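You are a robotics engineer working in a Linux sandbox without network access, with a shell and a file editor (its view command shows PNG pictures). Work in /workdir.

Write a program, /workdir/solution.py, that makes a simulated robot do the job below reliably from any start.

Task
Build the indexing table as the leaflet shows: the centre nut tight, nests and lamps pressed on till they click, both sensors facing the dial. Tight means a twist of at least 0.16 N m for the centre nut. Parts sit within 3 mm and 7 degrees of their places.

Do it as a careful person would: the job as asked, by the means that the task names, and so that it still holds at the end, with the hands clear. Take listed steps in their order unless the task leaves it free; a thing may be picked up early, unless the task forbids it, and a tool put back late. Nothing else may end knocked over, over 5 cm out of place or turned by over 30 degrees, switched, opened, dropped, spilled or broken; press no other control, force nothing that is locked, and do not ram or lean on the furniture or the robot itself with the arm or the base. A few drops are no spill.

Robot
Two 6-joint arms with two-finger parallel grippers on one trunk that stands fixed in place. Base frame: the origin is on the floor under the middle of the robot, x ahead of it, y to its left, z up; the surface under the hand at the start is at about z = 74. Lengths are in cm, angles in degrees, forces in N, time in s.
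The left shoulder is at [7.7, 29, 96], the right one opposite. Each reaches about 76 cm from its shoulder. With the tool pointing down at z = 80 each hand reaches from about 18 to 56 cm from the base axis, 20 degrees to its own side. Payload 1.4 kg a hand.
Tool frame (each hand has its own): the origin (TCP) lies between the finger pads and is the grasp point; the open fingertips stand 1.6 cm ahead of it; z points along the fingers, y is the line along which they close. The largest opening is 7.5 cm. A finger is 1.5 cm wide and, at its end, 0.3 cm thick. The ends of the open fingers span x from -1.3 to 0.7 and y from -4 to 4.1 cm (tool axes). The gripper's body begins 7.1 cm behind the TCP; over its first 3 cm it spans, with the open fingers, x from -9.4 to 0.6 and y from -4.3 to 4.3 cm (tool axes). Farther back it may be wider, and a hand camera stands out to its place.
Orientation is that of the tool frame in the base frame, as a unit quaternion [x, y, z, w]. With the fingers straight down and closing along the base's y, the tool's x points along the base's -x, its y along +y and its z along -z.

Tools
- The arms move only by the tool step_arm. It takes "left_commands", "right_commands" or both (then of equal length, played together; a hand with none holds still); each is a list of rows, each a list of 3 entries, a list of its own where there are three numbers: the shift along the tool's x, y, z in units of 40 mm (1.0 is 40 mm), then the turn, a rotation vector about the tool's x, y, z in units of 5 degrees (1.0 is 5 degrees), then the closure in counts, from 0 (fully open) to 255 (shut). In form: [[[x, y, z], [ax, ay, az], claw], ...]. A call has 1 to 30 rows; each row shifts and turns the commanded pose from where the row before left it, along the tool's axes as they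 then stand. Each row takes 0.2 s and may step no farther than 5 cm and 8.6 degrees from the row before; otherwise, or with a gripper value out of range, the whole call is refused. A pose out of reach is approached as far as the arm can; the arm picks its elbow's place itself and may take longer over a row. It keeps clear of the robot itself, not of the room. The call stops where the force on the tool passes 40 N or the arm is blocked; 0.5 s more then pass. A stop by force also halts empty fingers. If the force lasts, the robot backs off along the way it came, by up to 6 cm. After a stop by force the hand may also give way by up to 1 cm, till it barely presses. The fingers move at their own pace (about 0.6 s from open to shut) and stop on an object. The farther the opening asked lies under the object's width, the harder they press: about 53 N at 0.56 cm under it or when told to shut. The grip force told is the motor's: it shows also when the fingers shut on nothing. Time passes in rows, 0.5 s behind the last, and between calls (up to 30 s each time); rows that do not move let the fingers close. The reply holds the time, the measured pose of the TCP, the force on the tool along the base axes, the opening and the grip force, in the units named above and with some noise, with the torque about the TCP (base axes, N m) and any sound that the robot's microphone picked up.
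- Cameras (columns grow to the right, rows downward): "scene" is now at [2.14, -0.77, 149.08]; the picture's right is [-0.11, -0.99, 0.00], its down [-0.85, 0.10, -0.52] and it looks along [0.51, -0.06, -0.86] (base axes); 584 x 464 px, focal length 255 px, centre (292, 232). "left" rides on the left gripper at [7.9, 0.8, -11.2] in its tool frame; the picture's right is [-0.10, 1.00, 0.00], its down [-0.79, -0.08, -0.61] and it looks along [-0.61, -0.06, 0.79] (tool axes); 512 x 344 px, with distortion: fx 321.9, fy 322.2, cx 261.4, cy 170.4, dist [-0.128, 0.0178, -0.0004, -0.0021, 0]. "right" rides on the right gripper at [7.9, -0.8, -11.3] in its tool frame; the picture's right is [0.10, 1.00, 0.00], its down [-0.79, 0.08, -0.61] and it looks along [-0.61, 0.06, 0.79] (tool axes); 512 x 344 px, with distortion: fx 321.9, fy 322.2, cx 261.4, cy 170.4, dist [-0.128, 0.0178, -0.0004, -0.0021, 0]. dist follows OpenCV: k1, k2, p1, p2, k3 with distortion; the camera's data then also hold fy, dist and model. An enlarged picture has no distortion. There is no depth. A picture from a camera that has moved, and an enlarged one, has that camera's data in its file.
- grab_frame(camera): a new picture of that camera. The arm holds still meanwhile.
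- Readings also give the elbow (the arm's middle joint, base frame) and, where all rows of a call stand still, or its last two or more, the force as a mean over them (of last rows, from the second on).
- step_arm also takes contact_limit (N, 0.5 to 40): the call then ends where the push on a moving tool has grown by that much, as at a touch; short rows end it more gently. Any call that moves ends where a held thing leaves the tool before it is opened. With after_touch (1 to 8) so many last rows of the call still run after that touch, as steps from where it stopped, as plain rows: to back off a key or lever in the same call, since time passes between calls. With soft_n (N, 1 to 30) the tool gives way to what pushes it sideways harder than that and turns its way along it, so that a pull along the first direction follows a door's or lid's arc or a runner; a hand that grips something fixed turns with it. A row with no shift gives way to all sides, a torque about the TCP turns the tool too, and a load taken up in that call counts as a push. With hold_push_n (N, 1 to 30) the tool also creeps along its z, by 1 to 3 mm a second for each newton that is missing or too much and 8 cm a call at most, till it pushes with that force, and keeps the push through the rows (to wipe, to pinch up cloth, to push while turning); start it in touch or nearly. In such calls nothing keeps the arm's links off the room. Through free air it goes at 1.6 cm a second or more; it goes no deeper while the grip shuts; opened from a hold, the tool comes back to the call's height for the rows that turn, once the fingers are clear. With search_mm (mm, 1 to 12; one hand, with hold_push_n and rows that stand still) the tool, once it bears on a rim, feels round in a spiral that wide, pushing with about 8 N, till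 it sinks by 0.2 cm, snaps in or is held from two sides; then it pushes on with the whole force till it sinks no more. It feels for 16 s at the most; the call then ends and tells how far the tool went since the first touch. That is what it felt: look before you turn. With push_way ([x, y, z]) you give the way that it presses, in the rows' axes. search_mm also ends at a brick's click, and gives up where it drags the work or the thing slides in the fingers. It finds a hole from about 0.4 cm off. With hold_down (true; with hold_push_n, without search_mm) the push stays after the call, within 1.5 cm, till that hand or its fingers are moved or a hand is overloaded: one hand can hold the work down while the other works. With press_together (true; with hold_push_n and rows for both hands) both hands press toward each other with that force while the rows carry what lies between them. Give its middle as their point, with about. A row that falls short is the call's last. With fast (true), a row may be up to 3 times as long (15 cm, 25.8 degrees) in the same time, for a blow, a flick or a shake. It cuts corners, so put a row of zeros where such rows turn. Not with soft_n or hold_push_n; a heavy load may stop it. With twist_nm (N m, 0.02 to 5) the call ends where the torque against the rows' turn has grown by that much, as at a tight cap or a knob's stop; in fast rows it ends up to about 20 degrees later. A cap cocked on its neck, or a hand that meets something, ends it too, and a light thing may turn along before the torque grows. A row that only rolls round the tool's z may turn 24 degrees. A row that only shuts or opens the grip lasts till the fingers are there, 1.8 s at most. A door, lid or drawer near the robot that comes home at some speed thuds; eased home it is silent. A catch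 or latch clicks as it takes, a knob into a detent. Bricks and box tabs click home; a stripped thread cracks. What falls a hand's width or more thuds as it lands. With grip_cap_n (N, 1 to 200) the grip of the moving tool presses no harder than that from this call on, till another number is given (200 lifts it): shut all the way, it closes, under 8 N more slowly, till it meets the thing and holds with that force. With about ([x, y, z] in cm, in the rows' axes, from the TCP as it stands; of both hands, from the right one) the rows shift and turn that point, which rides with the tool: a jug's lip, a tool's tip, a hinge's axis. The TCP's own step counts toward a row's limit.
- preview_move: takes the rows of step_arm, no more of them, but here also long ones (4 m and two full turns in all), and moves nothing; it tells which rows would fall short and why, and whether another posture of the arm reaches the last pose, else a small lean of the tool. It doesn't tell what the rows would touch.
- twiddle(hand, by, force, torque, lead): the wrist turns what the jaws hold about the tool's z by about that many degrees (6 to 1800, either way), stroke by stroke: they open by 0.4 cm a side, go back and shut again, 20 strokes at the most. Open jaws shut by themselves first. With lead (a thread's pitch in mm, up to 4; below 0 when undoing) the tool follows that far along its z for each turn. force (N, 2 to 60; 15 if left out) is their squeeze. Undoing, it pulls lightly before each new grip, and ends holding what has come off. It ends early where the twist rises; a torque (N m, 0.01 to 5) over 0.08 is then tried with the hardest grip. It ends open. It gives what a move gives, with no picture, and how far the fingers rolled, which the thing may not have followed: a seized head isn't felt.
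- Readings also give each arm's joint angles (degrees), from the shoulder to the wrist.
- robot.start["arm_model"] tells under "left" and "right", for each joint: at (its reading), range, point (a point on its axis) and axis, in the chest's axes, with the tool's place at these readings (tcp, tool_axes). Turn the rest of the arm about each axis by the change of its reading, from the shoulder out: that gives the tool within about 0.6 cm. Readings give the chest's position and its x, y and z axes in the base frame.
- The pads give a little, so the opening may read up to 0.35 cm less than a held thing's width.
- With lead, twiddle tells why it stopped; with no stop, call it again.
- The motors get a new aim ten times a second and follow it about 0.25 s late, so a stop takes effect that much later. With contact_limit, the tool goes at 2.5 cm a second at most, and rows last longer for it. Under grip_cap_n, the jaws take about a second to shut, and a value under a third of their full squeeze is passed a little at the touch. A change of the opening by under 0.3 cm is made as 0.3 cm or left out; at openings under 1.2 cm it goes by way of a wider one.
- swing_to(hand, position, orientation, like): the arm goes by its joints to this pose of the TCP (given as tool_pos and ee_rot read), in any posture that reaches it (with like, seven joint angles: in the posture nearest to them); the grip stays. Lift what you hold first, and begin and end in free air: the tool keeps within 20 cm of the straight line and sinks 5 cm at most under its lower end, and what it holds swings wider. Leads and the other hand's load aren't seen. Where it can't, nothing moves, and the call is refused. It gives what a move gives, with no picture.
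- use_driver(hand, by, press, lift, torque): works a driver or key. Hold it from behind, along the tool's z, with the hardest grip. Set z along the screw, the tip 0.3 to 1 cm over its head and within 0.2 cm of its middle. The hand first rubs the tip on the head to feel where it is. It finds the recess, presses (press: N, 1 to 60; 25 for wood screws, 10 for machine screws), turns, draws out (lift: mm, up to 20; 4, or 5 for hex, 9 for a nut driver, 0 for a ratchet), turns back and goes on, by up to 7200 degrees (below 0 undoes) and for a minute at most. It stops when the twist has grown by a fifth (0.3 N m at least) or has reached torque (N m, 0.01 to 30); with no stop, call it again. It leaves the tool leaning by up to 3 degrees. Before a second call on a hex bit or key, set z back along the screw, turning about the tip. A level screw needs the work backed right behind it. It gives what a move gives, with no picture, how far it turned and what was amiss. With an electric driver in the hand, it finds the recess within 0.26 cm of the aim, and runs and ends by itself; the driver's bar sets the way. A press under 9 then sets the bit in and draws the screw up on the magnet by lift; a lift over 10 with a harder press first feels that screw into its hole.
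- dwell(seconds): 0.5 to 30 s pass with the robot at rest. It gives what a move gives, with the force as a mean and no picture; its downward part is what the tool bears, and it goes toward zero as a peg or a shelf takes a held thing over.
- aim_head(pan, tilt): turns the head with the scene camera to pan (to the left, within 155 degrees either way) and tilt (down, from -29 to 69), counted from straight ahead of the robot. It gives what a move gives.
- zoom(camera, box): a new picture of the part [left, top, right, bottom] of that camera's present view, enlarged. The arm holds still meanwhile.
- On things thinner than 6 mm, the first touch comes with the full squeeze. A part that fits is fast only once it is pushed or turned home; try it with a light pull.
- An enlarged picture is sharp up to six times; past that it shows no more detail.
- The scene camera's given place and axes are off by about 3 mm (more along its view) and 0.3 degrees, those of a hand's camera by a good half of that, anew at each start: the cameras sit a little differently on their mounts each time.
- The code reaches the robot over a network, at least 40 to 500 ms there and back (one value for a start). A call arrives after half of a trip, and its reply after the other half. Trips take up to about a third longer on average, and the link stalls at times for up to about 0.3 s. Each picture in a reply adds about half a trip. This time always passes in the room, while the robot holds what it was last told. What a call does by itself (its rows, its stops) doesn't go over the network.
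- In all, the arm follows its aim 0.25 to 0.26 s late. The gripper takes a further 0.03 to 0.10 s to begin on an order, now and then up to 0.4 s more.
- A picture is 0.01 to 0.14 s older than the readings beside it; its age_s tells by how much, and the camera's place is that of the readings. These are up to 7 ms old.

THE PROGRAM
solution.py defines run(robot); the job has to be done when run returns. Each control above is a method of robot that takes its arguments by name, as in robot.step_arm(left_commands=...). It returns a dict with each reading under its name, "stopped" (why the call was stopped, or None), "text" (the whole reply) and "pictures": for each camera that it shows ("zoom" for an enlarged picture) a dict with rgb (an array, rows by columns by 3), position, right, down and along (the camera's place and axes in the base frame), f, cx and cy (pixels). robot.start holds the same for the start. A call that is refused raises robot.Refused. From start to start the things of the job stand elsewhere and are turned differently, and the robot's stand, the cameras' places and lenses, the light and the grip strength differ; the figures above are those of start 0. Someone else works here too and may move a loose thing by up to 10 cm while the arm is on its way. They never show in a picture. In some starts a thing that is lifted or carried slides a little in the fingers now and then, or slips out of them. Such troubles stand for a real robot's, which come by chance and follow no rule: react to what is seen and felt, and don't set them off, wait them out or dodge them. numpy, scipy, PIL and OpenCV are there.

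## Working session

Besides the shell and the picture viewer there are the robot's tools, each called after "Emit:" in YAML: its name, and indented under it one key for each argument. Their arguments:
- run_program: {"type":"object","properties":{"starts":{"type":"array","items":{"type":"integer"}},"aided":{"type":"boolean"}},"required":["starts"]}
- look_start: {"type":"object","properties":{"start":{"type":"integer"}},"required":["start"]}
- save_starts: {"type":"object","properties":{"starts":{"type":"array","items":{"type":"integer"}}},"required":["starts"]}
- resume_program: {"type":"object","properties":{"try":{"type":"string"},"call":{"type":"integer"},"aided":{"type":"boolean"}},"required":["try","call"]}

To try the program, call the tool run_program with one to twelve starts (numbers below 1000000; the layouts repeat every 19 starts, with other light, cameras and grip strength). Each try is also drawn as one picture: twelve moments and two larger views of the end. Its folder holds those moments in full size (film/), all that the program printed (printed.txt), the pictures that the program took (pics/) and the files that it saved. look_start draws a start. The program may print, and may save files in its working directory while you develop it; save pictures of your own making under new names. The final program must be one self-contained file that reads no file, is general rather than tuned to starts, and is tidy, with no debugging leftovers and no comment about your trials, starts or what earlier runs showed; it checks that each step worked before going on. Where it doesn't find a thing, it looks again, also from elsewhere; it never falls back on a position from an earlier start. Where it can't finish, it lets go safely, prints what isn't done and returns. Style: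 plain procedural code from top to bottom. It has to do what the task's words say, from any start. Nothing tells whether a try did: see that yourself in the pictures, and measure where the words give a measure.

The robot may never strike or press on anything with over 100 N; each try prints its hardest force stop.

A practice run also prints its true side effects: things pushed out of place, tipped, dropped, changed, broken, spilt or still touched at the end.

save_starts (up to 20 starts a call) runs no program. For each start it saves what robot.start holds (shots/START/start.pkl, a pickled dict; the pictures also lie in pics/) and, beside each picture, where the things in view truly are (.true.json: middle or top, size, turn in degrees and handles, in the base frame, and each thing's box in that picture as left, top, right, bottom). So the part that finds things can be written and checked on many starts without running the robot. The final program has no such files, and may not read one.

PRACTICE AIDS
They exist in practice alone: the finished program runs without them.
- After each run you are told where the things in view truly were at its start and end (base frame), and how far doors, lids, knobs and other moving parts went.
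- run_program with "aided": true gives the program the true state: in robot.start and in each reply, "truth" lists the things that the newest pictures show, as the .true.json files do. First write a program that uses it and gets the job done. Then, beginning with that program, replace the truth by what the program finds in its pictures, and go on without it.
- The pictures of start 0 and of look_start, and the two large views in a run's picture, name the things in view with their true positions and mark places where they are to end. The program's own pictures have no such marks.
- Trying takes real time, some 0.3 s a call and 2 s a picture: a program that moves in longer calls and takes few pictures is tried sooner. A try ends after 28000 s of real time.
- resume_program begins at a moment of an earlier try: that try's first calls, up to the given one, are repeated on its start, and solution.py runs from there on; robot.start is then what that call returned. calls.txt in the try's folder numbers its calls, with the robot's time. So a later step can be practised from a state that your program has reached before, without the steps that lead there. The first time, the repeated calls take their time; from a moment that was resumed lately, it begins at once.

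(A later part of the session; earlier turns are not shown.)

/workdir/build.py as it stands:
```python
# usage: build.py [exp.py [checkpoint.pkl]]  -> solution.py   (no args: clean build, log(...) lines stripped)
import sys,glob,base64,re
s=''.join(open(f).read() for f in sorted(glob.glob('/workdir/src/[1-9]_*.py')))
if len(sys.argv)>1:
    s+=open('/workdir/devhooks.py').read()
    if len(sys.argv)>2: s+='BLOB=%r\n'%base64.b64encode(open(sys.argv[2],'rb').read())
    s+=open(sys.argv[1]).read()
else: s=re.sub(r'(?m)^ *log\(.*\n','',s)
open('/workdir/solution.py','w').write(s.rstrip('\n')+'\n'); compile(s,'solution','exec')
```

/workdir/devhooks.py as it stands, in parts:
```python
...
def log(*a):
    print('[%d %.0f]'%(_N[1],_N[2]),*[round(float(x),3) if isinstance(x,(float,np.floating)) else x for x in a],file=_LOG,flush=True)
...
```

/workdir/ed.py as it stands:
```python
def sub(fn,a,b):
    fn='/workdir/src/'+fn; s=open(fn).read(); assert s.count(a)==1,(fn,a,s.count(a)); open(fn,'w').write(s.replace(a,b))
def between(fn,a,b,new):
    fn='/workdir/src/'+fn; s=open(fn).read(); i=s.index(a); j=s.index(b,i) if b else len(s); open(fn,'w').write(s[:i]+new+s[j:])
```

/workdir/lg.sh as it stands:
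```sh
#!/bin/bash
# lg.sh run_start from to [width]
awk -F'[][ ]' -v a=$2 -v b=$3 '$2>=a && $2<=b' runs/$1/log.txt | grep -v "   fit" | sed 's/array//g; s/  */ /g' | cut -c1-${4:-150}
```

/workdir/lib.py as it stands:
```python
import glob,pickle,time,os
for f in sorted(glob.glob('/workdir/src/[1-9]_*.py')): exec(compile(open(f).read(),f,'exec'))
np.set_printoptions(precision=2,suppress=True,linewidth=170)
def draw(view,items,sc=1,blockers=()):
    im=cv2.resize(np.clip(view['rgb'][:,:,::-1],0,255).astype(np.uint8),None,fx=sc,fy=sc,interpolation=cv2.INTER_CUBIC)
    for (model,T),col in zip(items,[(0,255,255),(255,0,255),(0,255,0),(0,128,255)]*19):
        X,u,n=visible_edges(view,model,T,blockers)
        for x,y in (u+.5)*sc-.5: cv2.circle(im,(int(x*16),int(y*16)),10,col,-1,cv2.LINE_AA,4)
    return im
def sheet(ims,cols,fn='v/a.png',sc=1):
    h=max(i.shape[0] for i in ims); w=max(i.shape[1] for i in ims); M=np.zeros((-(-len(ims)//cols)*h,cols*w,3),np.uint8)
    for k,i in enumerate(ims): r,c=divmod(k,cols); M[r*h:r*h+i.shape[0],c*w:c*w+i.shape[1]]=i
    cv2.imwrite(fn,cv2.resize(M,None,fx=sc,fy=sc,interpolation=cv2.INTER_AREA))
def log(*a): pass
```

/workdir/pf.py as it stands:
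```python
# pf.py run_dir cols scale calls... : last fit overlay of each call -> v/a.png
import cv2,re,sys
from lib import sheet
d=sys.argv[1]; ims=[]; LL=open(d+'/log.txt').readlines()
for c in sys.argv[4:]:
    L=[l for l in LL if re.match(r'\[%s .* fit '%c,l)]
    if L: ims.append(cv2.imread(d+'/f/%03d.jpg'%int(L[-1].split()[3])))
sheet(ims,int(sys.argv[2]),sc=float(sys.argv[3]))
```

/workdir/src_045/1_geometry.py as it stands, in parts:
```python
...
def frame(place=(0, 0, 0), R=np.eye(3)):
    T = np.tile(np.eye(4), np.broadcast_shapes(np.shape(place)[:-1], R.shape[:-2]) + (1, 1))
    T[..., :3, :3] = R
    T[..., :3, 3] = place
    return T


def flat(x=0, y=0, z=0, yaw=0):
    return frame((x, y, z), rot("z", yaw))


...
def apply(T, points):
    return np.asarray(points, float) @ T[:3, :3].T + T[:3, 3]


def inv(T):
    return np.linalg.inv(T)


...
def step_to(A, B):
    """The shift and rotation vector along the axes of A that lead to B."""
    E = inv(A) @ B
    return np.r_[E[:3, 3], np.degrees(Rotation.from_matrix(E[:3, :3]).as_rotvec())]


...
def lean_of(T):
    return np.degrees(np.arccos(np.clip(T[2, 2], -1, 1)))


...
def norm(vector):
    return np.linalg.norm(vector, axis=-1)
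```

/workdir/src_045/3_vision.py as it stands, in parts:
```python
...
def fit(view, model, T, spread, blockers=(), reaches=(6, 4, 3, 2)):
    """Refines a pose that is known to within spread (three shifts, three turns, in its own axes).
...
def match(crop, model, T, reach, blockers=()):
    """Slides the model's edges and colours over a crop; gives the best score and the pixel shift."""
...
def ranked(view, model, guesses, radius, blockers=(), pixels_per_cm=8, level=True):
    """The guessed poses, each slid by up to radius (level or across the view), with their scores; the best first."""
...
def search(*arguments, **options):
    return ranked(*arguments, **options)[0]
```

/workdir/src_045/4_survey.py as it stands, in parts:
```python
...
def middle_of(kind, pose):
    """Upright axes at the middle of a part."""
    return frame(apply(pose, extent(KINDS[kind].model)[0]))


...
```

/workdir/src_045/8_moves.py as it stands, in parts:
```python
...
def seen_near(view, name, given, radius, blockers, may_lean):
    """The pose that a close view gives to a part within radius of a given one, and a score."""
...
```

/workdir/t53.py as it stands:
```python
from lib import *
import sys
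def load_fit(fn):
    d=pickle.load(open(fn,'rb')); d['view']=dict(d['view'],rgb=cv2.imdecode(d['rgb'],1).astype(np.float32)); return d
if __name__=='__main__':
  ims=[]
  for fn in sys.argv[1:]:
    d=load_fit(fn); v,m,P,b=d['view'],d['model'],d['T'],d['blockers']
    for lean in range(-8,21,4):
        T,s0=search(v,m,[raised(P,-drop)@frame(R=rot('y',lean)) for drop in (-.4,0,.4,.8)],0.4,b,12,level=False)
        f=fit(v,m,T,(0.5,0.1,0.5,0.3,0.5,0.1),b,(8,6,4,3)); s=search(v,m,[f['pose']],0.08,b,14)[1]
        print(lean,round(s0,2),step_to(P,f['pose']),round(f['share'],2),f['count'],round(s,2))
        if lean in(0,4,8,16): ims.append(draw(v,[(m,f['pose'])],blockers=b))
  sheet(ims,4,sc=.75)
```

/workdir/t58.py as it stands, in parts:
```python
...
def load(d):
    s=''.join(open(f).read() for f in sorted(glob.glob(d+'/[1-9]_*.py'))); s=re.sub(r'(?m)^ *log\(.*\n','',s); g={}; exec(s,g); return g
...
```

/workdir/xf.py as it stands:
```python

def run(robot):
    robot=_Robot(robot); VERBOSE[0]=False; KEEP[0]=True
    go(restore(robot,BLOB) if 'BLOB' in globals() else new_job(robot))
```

View /workdir/v/a.png

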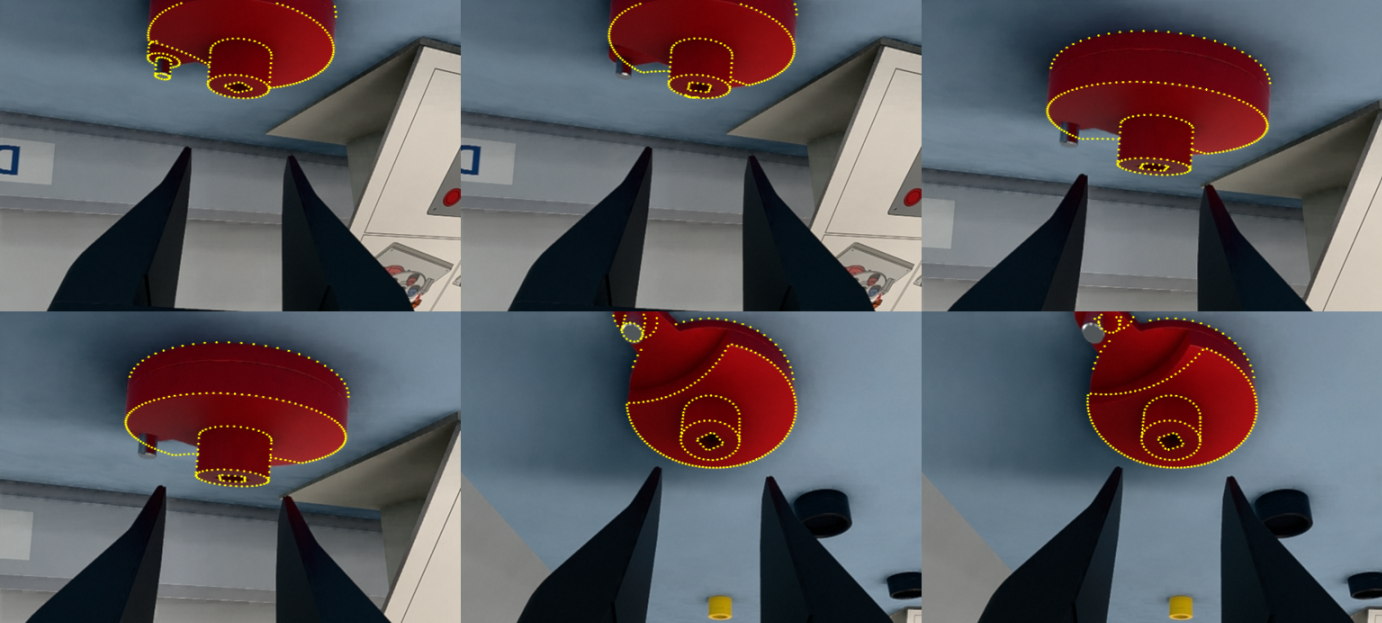

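```bash
cd /workdir; python3 - <<'E'
from ed import *
between('8_moves.py','    for slide, yaws, pixels_per_cm in ((radius, range(-42','        fits = [fit(view, kind.model, start, spread','''    span = 180 if name == "crank" else 42
    for slide, yaws, pixels_per_cm in ((radius, range(-span, span + 1, 6), 8), (0.25, range(-12, 13, 3), 14)):
        pivot = middle_of(name, pose)
        guesses = [pivot @ flat(yaw=yaw) @ inv(pivot) @ pose for yaw in (yaws if kind.turn or may_lean else [0])]
        best, score = max(ranked(view, kind.model, guesses, slide, blockers, pixels_per_cm, level=False),
                          key=lambda result: result[1] - 0.001 * min(norm(step_to(pose, result[0])[3:]), 50))
''')
E
cat > t76.py <<'E'
# replay looks of a dev run through the present seen_near; compare with the logged result
from t53 import *
import re
for d in sys.argv[1:]:
    L=open(d+'/log.txt').readlines(); first=None
    for i,l in enumerate(L):
        m=re.match(r'\[(\d+) .*  look (crank|sensor|post|dial|star wheel) ([\d.]+)',l)
        if not m: continue
        fs=[int(x.split()[3]) for x in L[max(0,i-40):i] if re.match(r'\[%s .* fit '%m.group(1),x)]
        if len(fs)!=4: continue
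        f=load_fit(d+'/f/%03d.pkl'%fs[0]); ends=[pickle.load(open(d+'/f/%03d.pkl'%k,'rb')) for k in fs[2:]]
        if lean_of(f['T'])>8: continue
        rad=1.8 if re.search('alike|CARRY',L[i+1]+L[i-5]) else 0.6
        pose,score=seen_near(f['view'],m.group(2),f['T'],rad,f['blockers'],False)
        dev=min((step_to(e['pose'],pose) for e in ends),key=lambda s:abs(s[5]))
        if abs(dev[5])>2 or norm(dev[:3])>.1: print(d[5:],m.group(1),m.group(2),m.group(3),'%.2f'%score,dev,'from given %.0f'%step_to(f['T'],pose)[5])
        else: print('.',end='')
E
(python3 t76.py runs/044_start24[0-5] > v/m1.txt &  python3 t76.py runs/044_start24[6-9] runs/044_start25[01] > v/m2.txt; wait); cat v/m1.txt v/m2.txt; echo; ./lg.sh 044_start242 955 1075 130 | grep -v "  sink -" | head -70
```

```text
..........................044_start241 136 crank 1.798 1.76 [-0.   -0.    0.   -0.01  0.02 -5.02] from given -7
044_start241 148 crank 1.724 1.69 [ 0.    0.   -0.   -0.01 -0.03  4.4 ] from given 2
044_start241 163 crank 1.266 1.28 [-0.    0.01 -0.01  0.    0.02 10.14] from given 12
044_start241 165 crank 1.223 1.23 [-0.    0.   -0.   -0.01 -0.02 -2.55] from given 4
044_start241 172 crank 1.208 1.21 [ 0.   -0.01  0.    0.07  0.04  8.1 ] from given 10
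...........................................................................................................................044_start246 136 crank 0.324 0.40 [ -0.47   0.09  -0.2   -0.02   0.01 -31.2 ] from given -82
...............................044_start247 120 crank 0.345 0.37 [-0.25  0.07  0.34 -0.02  0.02  4.05] from given 3
..................................................044_start249 152 crank 0.573 0.69 [ -1.08  -0.12   0.21   0.05  -0.02 -55.52] from given -110
..................................................................................
[968 1685] look sensor 1.787 [-0.21 -0.04 0.11 0.22 -0.08 0.23]
[968 1685] grip miss [ 0.02 -0.04 -0.23]
[972 1689] look sensor 1.715 [-0.27 -0.07 0.06 0.28 -0.11 0.31]
[972 1689] grip miss [-0. -0.02 -0.05]
[973 1691] gap 2.52
[973 1691] turn cost 1.394
[979 1704] hold 0.633 90 [-0.43 -0. 0.27 -0.01 1.39 0. ] 0.803 SLID
[980 1704] carrier left post [ 0.04 -0. 0.02 -0. 0.04 -0.04] 0.931 131 yaw 0.01
[982 1710] hover 0 [ 0.14 0.06 1.7 0.24 -0.03 -0.15]
[983 1713] sink 0.4 [ 0.23 0.15 1.05 0.39 -0.49 -0.05]
[985 1718] hover 1 [ 0.07 0.01 1.81 0.2 -0.14 -0.09]
[986 1720] sink 0.4 [ 0.06 0.07 1.03 0.23 -0.18 -0.09]
[988 1726] hover 2 [ 0.08 0.15 1.5 0.14 -0.03 -0.01]
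[989 1728] sink 0.4 [ 0.11 0.23 1.03 0.49 -0.27 0.02]
[992 1733] hold 0.811 90 [-0.01 0. -0.01 -0. 0.06 0. ] 0.911 
[993 1733] carrier left post [ 0.02 -0.01 0.01 0.01 0.02 -0.04] 0.836 128 yaw -0.032
[995 1740] hover 3 [ 0.23 0.13 1.81 0.31 -0.24 1.4 ]
[996 1742] sink 0.4 [ 0.1 0.14 1.07 0.41 -0.25 -0.1 ]
[998 1747] hover 4 [-0.11 0.25 1.8 0.3 -0.08 -1.49]
[999 1750] sink 0.4 [-0.04 0.12 1.05 0.23 -0.1 0.2 ]
[1001 1755] hover 5 [ 0.06 -0.25 1.62 -0.07 -0.11 -0.08]
[1002 1757] sink 0.4 [ 0.12 0.04 1.04 0.27 -0.43 0.08]
[1005 1762] hold 0.804 92 [-0. 0. -0.01 -0. 0.03 0. ] 0.904 
[1006 1762] carrier left post [ 0.03 -0. 0.02 0. 0.03 0.25] 0.917 132 yaw 0.215
[1008 1769] hover 6 [-0.18 0.29 1.91 0.58 -0.08 2.74]
[1009 1771] sink 0.4 [ 0.12 0.13 1.01 0.4 -0.34 -0.1 ]
[1011 1776] hover 7 [ 0.18 -0.3 1.68 -0.06 -0.2 -3.15]
[1012 1779] sink 0.4 [ 0.03 0.09 1.03 0.41 -0.04 0.03]
[1014 1784] hover 8 [ 0.2 0.26 1.78 0.05 -0.19 -0.04]
[1015 1786] sink 0.4 [ 0.11 0.17 1.04 0.44 -0.24 -0.02]
[1018 1792] hold 0.826 92 [ 0. 0. -0.01 -0.01 0.06 0. ] 0.926 
[1019 1792] carrier left post [ 0.03 -0.01 0.01 0.01 0.03 0.25] 0.823 130 yaw 0.468
[1021 1798] hover 9 [-0.04 -0.01 1.43 0.09 -0.11 -0.03]
[1022 1800] sink 0.4 [-0.03 0.07 1.04 0.44 -0.04 -0.03]
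[1024 1806] hover 10 [ 0.37 -0.06 1.71 -0.24 -0.19 -5.02]
[1025 1808] sink 0.4 [ 0.11 0.19 1.06 0.35 -0.34 0.02]
[1027 1813] hover 11 [ 0.14 0.48 1.53 0.18 -0.19 4.92]
[1028 1816] sink 0.4 [ 0.2 0.17 1.06 0.19 -0.35 -0.1 ]
[1031 1821] hold 0.815 92 [ 0. 0. -0.01 -0. -0. 0. ] 0.915 
[1032 1821] carrier left post [ 0.03 0. 0.02 -0. 0.03 0.01] 0.902 132 yaw 0.475
[1034 1827] hover 12 [-0.21 0.08 1.64 0.14 -0.16 0.01]
[1035 1830] sink 0.4 [0.04 0.17 1.08 0.58 0.02 0.07]
[1037 1835] hover 13 [ 0.09 -0.4 1.51 -0.19 -0.1 -0.06]
[1038 1837] sink 0.4 [ 0.09 -0.03 1.08 0.15 -0.1 -0.06]
[1038 1837] TROUBLE left sensor it doesn't go on 
[1041 1843] pull 1.279
[1041 1843] turn cost 0.856
[1044 1848] hold 0.87 92 [ 0.01 -0. -0.01 -0.01 0.05 0. ] 0.97 
[1045 1851] sink 0.0 [ 0.05 0.22 0.23 0.51 -0.18 -0.05]
[1046 1854] sink -0.768 [ 0.73 0.52 0.2 1.13 -1.95 -0.29]
[1062 1866] still far sensor 0.956 158
[1062 1866] still left post 0.982 169
[1062 1866] still red workpiece 0.965 86
[1062 1866] still yellow workpiece 0.988 86
[1062 1866] still green workpiece 0.977 86
[1062 1866] still blue workpiece 0.953 86
[1062 1866] missing []
[1062 1866] SURVEY []
[1062 1866] CARRY sensor -> left sensor left tilt 0.0 short 0.0 cost 1.6 from [39.29 54.07 74. ] lean 0
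[1066 1877] look sensor 1.81 [-0.11 0.33 0.11 0.04 0.1 0.8 ]
[1066 1877] alike 2.092 [2.09 2.09 1.94]
[1068 1881] look sensor 1.869 [ 0. 0.04 0.06 0.16 0.19 -0.32]
```

```bash
cd /workdir; python3 - <<'E'
from ed import *
sub('8_moves.py','''        pivot = middle_of(name, pose)
        guesses = [pivot @ flat(yaw=yaw) @ inv(pivot) @ pose for yaw in (yaws''','''        pivot = frame(apply(pose, (0, 0, kind.height / 2)))
        guesses = [pivot @ flat(yaw=yaw) @ inv(pivot) @ pose for yaw in (yaws''')
E
python3 t76.py runs/044_start241; grep -E "^\[(96[0-9]|97[0-9]|992|1044) " runs/044_start242/log.txt | sed 's/  */ /g' | cut -c1-150 | tail -32; python3 pf.py runs/044_start242 3 0.9 972 979 980 992 1044 1066
```

```text
044_start241 129 crank 1.614 1.66 [ -0.01  -0.     0.01  -0.04   0.01 -43.43] from given -0
..044_start241 148 crank 1.724 1.70 [ 0.    0.   -0.   -0.01 -0.03  4.47] from given 2
044_start241 163 crank 1.266 1.81 [  0.01  -0.03   0.03   0.02  -0.19 -52.88] from given -51
044_start241 165 crank 1.223 1.75 [  0.02  -0.08   0.06  -0.18  -0.09 -59.65] from given -53
044_start241 172 crank 1.208 1.73 [  0.    -0.02   0.02  -0.48  -0.11 -61.32] from given -62
.....................[968 1685] fit 656 sensor share 0.77 n 124 [-0.04 0.01 0.07 0.05 -0. -0.05]
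[968 1685] fit 657 sensor share 0.72 n 124 [-0.04 0.02 -0.03 0.05 0.01 0.17]
[968 1685] fit 658 sensor share 0.81 n 124 [-0.04 -0. -0.01 0.05 0.01 -0.05]
[968 1685] fit 659 sensor share 0.81 n 124 [-0.04 -0. -0.01 0.05 0.01 -0.05]
[968 1685] look sensor 1.787 [-0.21 -0.04 0.11 0.22 -0.08 0.23]
[968 1685] grip miss [ 0.02 -0.04 -0.23]
[972 1689] fit 660 sensor share 0.74 n 125 [-0.06 -0.03 -0.05 0.03 -0.01 0.06]
[972 1689] fit 661 sensor share 0.74 n 125 [-0.06 -0.03 -0.05 0.03 -0.01 0.06]
[972 1689] fit 662 sensor share 0.74 n 125 [ 0. 0. -0. 0.02 -0.02 0.02]
[972 1689] fit 663 sensor share 0.74 n 125 [ 0. 0. -0. 0.02 -0.02 0.02]
[972 1689] look sensor 1.715 [-0.27 -0.07 0.06 0.28 -0.11 0.31]
[972 1689] grip miss [-0. -0.02 -0.05]
[973 1691] gap 2.52
[973 1691] turn cost 1.394
[979 1704] fit 664 sensor share 0.63 n 90 [ 0.03 0.02 0.03 -0. 0.1 -0. ]
[979 1704] fit 665 sensor share 0.79 n 91 [-0.23 -0. 0.21 -0.02 -0.97 0. ]
[979 1704] fit 666 sensor share 0.74 n 62 [ 0.05 0. -0.06 -0.01 1.83 0. ]
[979 1704] fit 667 sensor share 0.74 n 62 [ 0.14 0. -0.05 -0.01 1.64 0. ]
[979 1704] fit 668 sensor share 0.78 n 85 [-0.19 0. 0.04 -0.02 0.11 0. ]
[979 1704] fit 669 sensor share 0.70 n 64 [-0. 0. 0.09 -0.01 0.54 0. ]
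[979 1704] fit 670 sensor share 0.81 n 90 [-0.47 -0. 0.11 -0.01 1.39 0. ]
[979 1704] hold 0.633 90 [-0.43 -0. 0.27 -0.01 1.39 0. ] 0.803 SLID
[992 1733] fit 673 sensor share 0.81 n 90 [-0.01 0. -0.01 -0. 0.06 0. ]
[992 1733] fit 674 sensor share 0.78 n 92 [-0.02 0.01 -0.01 -0.01 0.2 0. ]
[992 1733] hold 0.811 90 [-0.01 0. -0.01 -0. 0.06 0. ] 0.911 
[1044 1848] fit 689 sensor share 0.87 n 92 [ 0.01 -0. -0.01 -0.01 0.05 0. ]
[1044 1848] fit 690 sensor share 0.80 n 93 [ 0.03 0. -0.02 -0.01 0.09 0. ]
[1044 1848] hold 0.87 92 [ 0.01 -0. -0.01 -0.01 0.05 0. ] 0.97 
```

View /workdir/v/a.png

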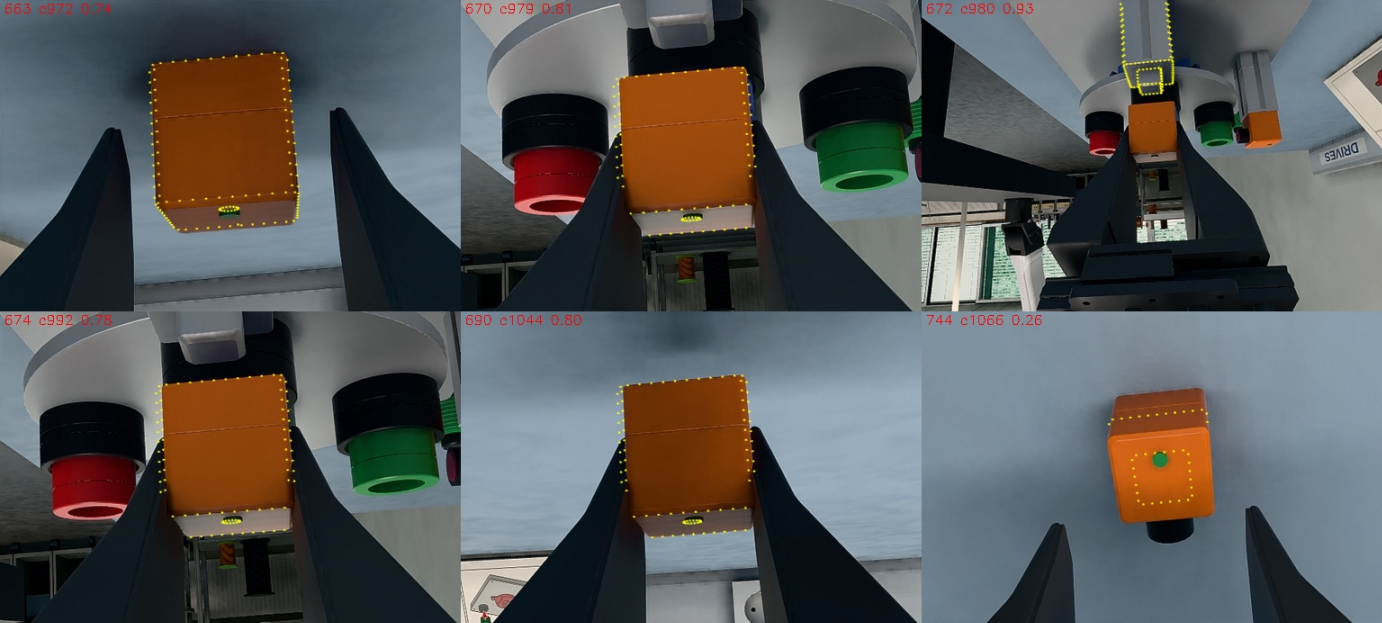

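```bash
cd /workdir; grep -E "^\[(84[5-9]|85[0-4]) " runs/044_start244/log.txt | sed 's/  */ /g; s/array//g' | cut -c1-150 | tail -22; ./lg.sh 044_start244 855 900 150 | grep -E "CARRY|look|TROUBLE|SURVEY" | head; python3 pf.py runs/044_start244 3 0.9 848 850 854; grep -n -i "force\|stop" runs/045_start257/calls.txt | head; grep -il "passed 40\|force on the tool" runs/045_start257/*.txt; ls runs/045_start257
```

```text
[848 1228] fit 468 model share 0.78 n 319 [-0.04 -0.08 0.03 0.08 0.29 -0.03]
[849 1228] fit 469 post share 0.80 n 10 [ 0. -0.02 -0.05 0.18 0.02 0.18]
[849 1228] SEATED far post [ 0. -0.02 -0.05 0.18 0.02 0.18] 0.8 10
[849 1228] checkpoint left_post call 849
[849 1228] CARRY post -> (([46., 30.]), 0) left tilt 63.0 short 0.0 cost 7.099 from [70.17 51.65 74. ] lean 0
[854 1236] fit 470 post share 0.53 n 119 [-0.02 0.35 0.09 -0.01 -0.02 1.46]
[854 1236] fit 471 post share 0.42 n 104 [-0.11 0.01 -0. -0.02 -0. 2.16]
[854 1236] fit 472 post share 0.61 n 119 [-0.11 0.05 0.02 0.02 -0.02 -2.11]
[854 1236] fit 473 post share 0.44 n 104 [-0.05 -0.01 0.02 0.01 0. 1.16]
[854 1236] look post 0.976 [-0.13 0.39 0.1 0.01 -0.04 -0.65]
[854 1236] TROUBLE left post it isn't where it was 
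[870 1243] SURVEY [('post', ([70.18, 51.65, 74. ]), False)]
[870 1243] CARRY post -> (([46., 30.]), 0) left tilt 55.0 short 0.0 cost 8.229 from [70.18 51.65 74. ] lean 0
[873 1252] look post 1.599 [-0.13 0.52 -0.14 -0. -0.06 -1.4 ]
[875 1254] look post 1.577 [ 0.29 -0.13 -0.16 0.39 0.01 1.81]
[887 1265] look post 1.602 [ 0.29 -0.17 -0.32 0.63 -0.01 2.38]
[896 1280] CARRY post -> left post left tilt 0.0 short 0.0 cost 0.103 from [46.72 30.14 74. ] lean 0
[900 1286] look post 1.634 [ 0.06 0.03 -0.13 0.11 0.04 -1.81]
calls.txt
film
film.png
pics
printed.txt
solution.py
```

View /workdir/v/a.png

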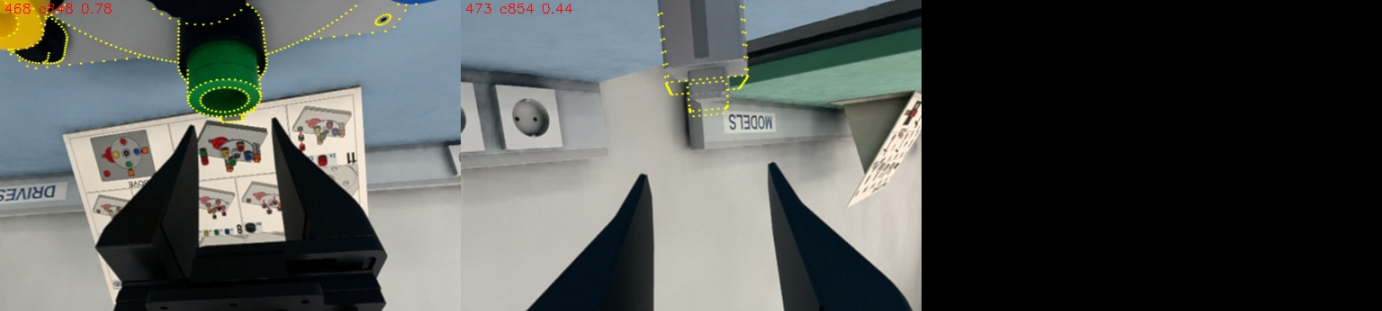

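```bash
cd /workdir; python3 build.py xf.py
```

```text
(no output)
```

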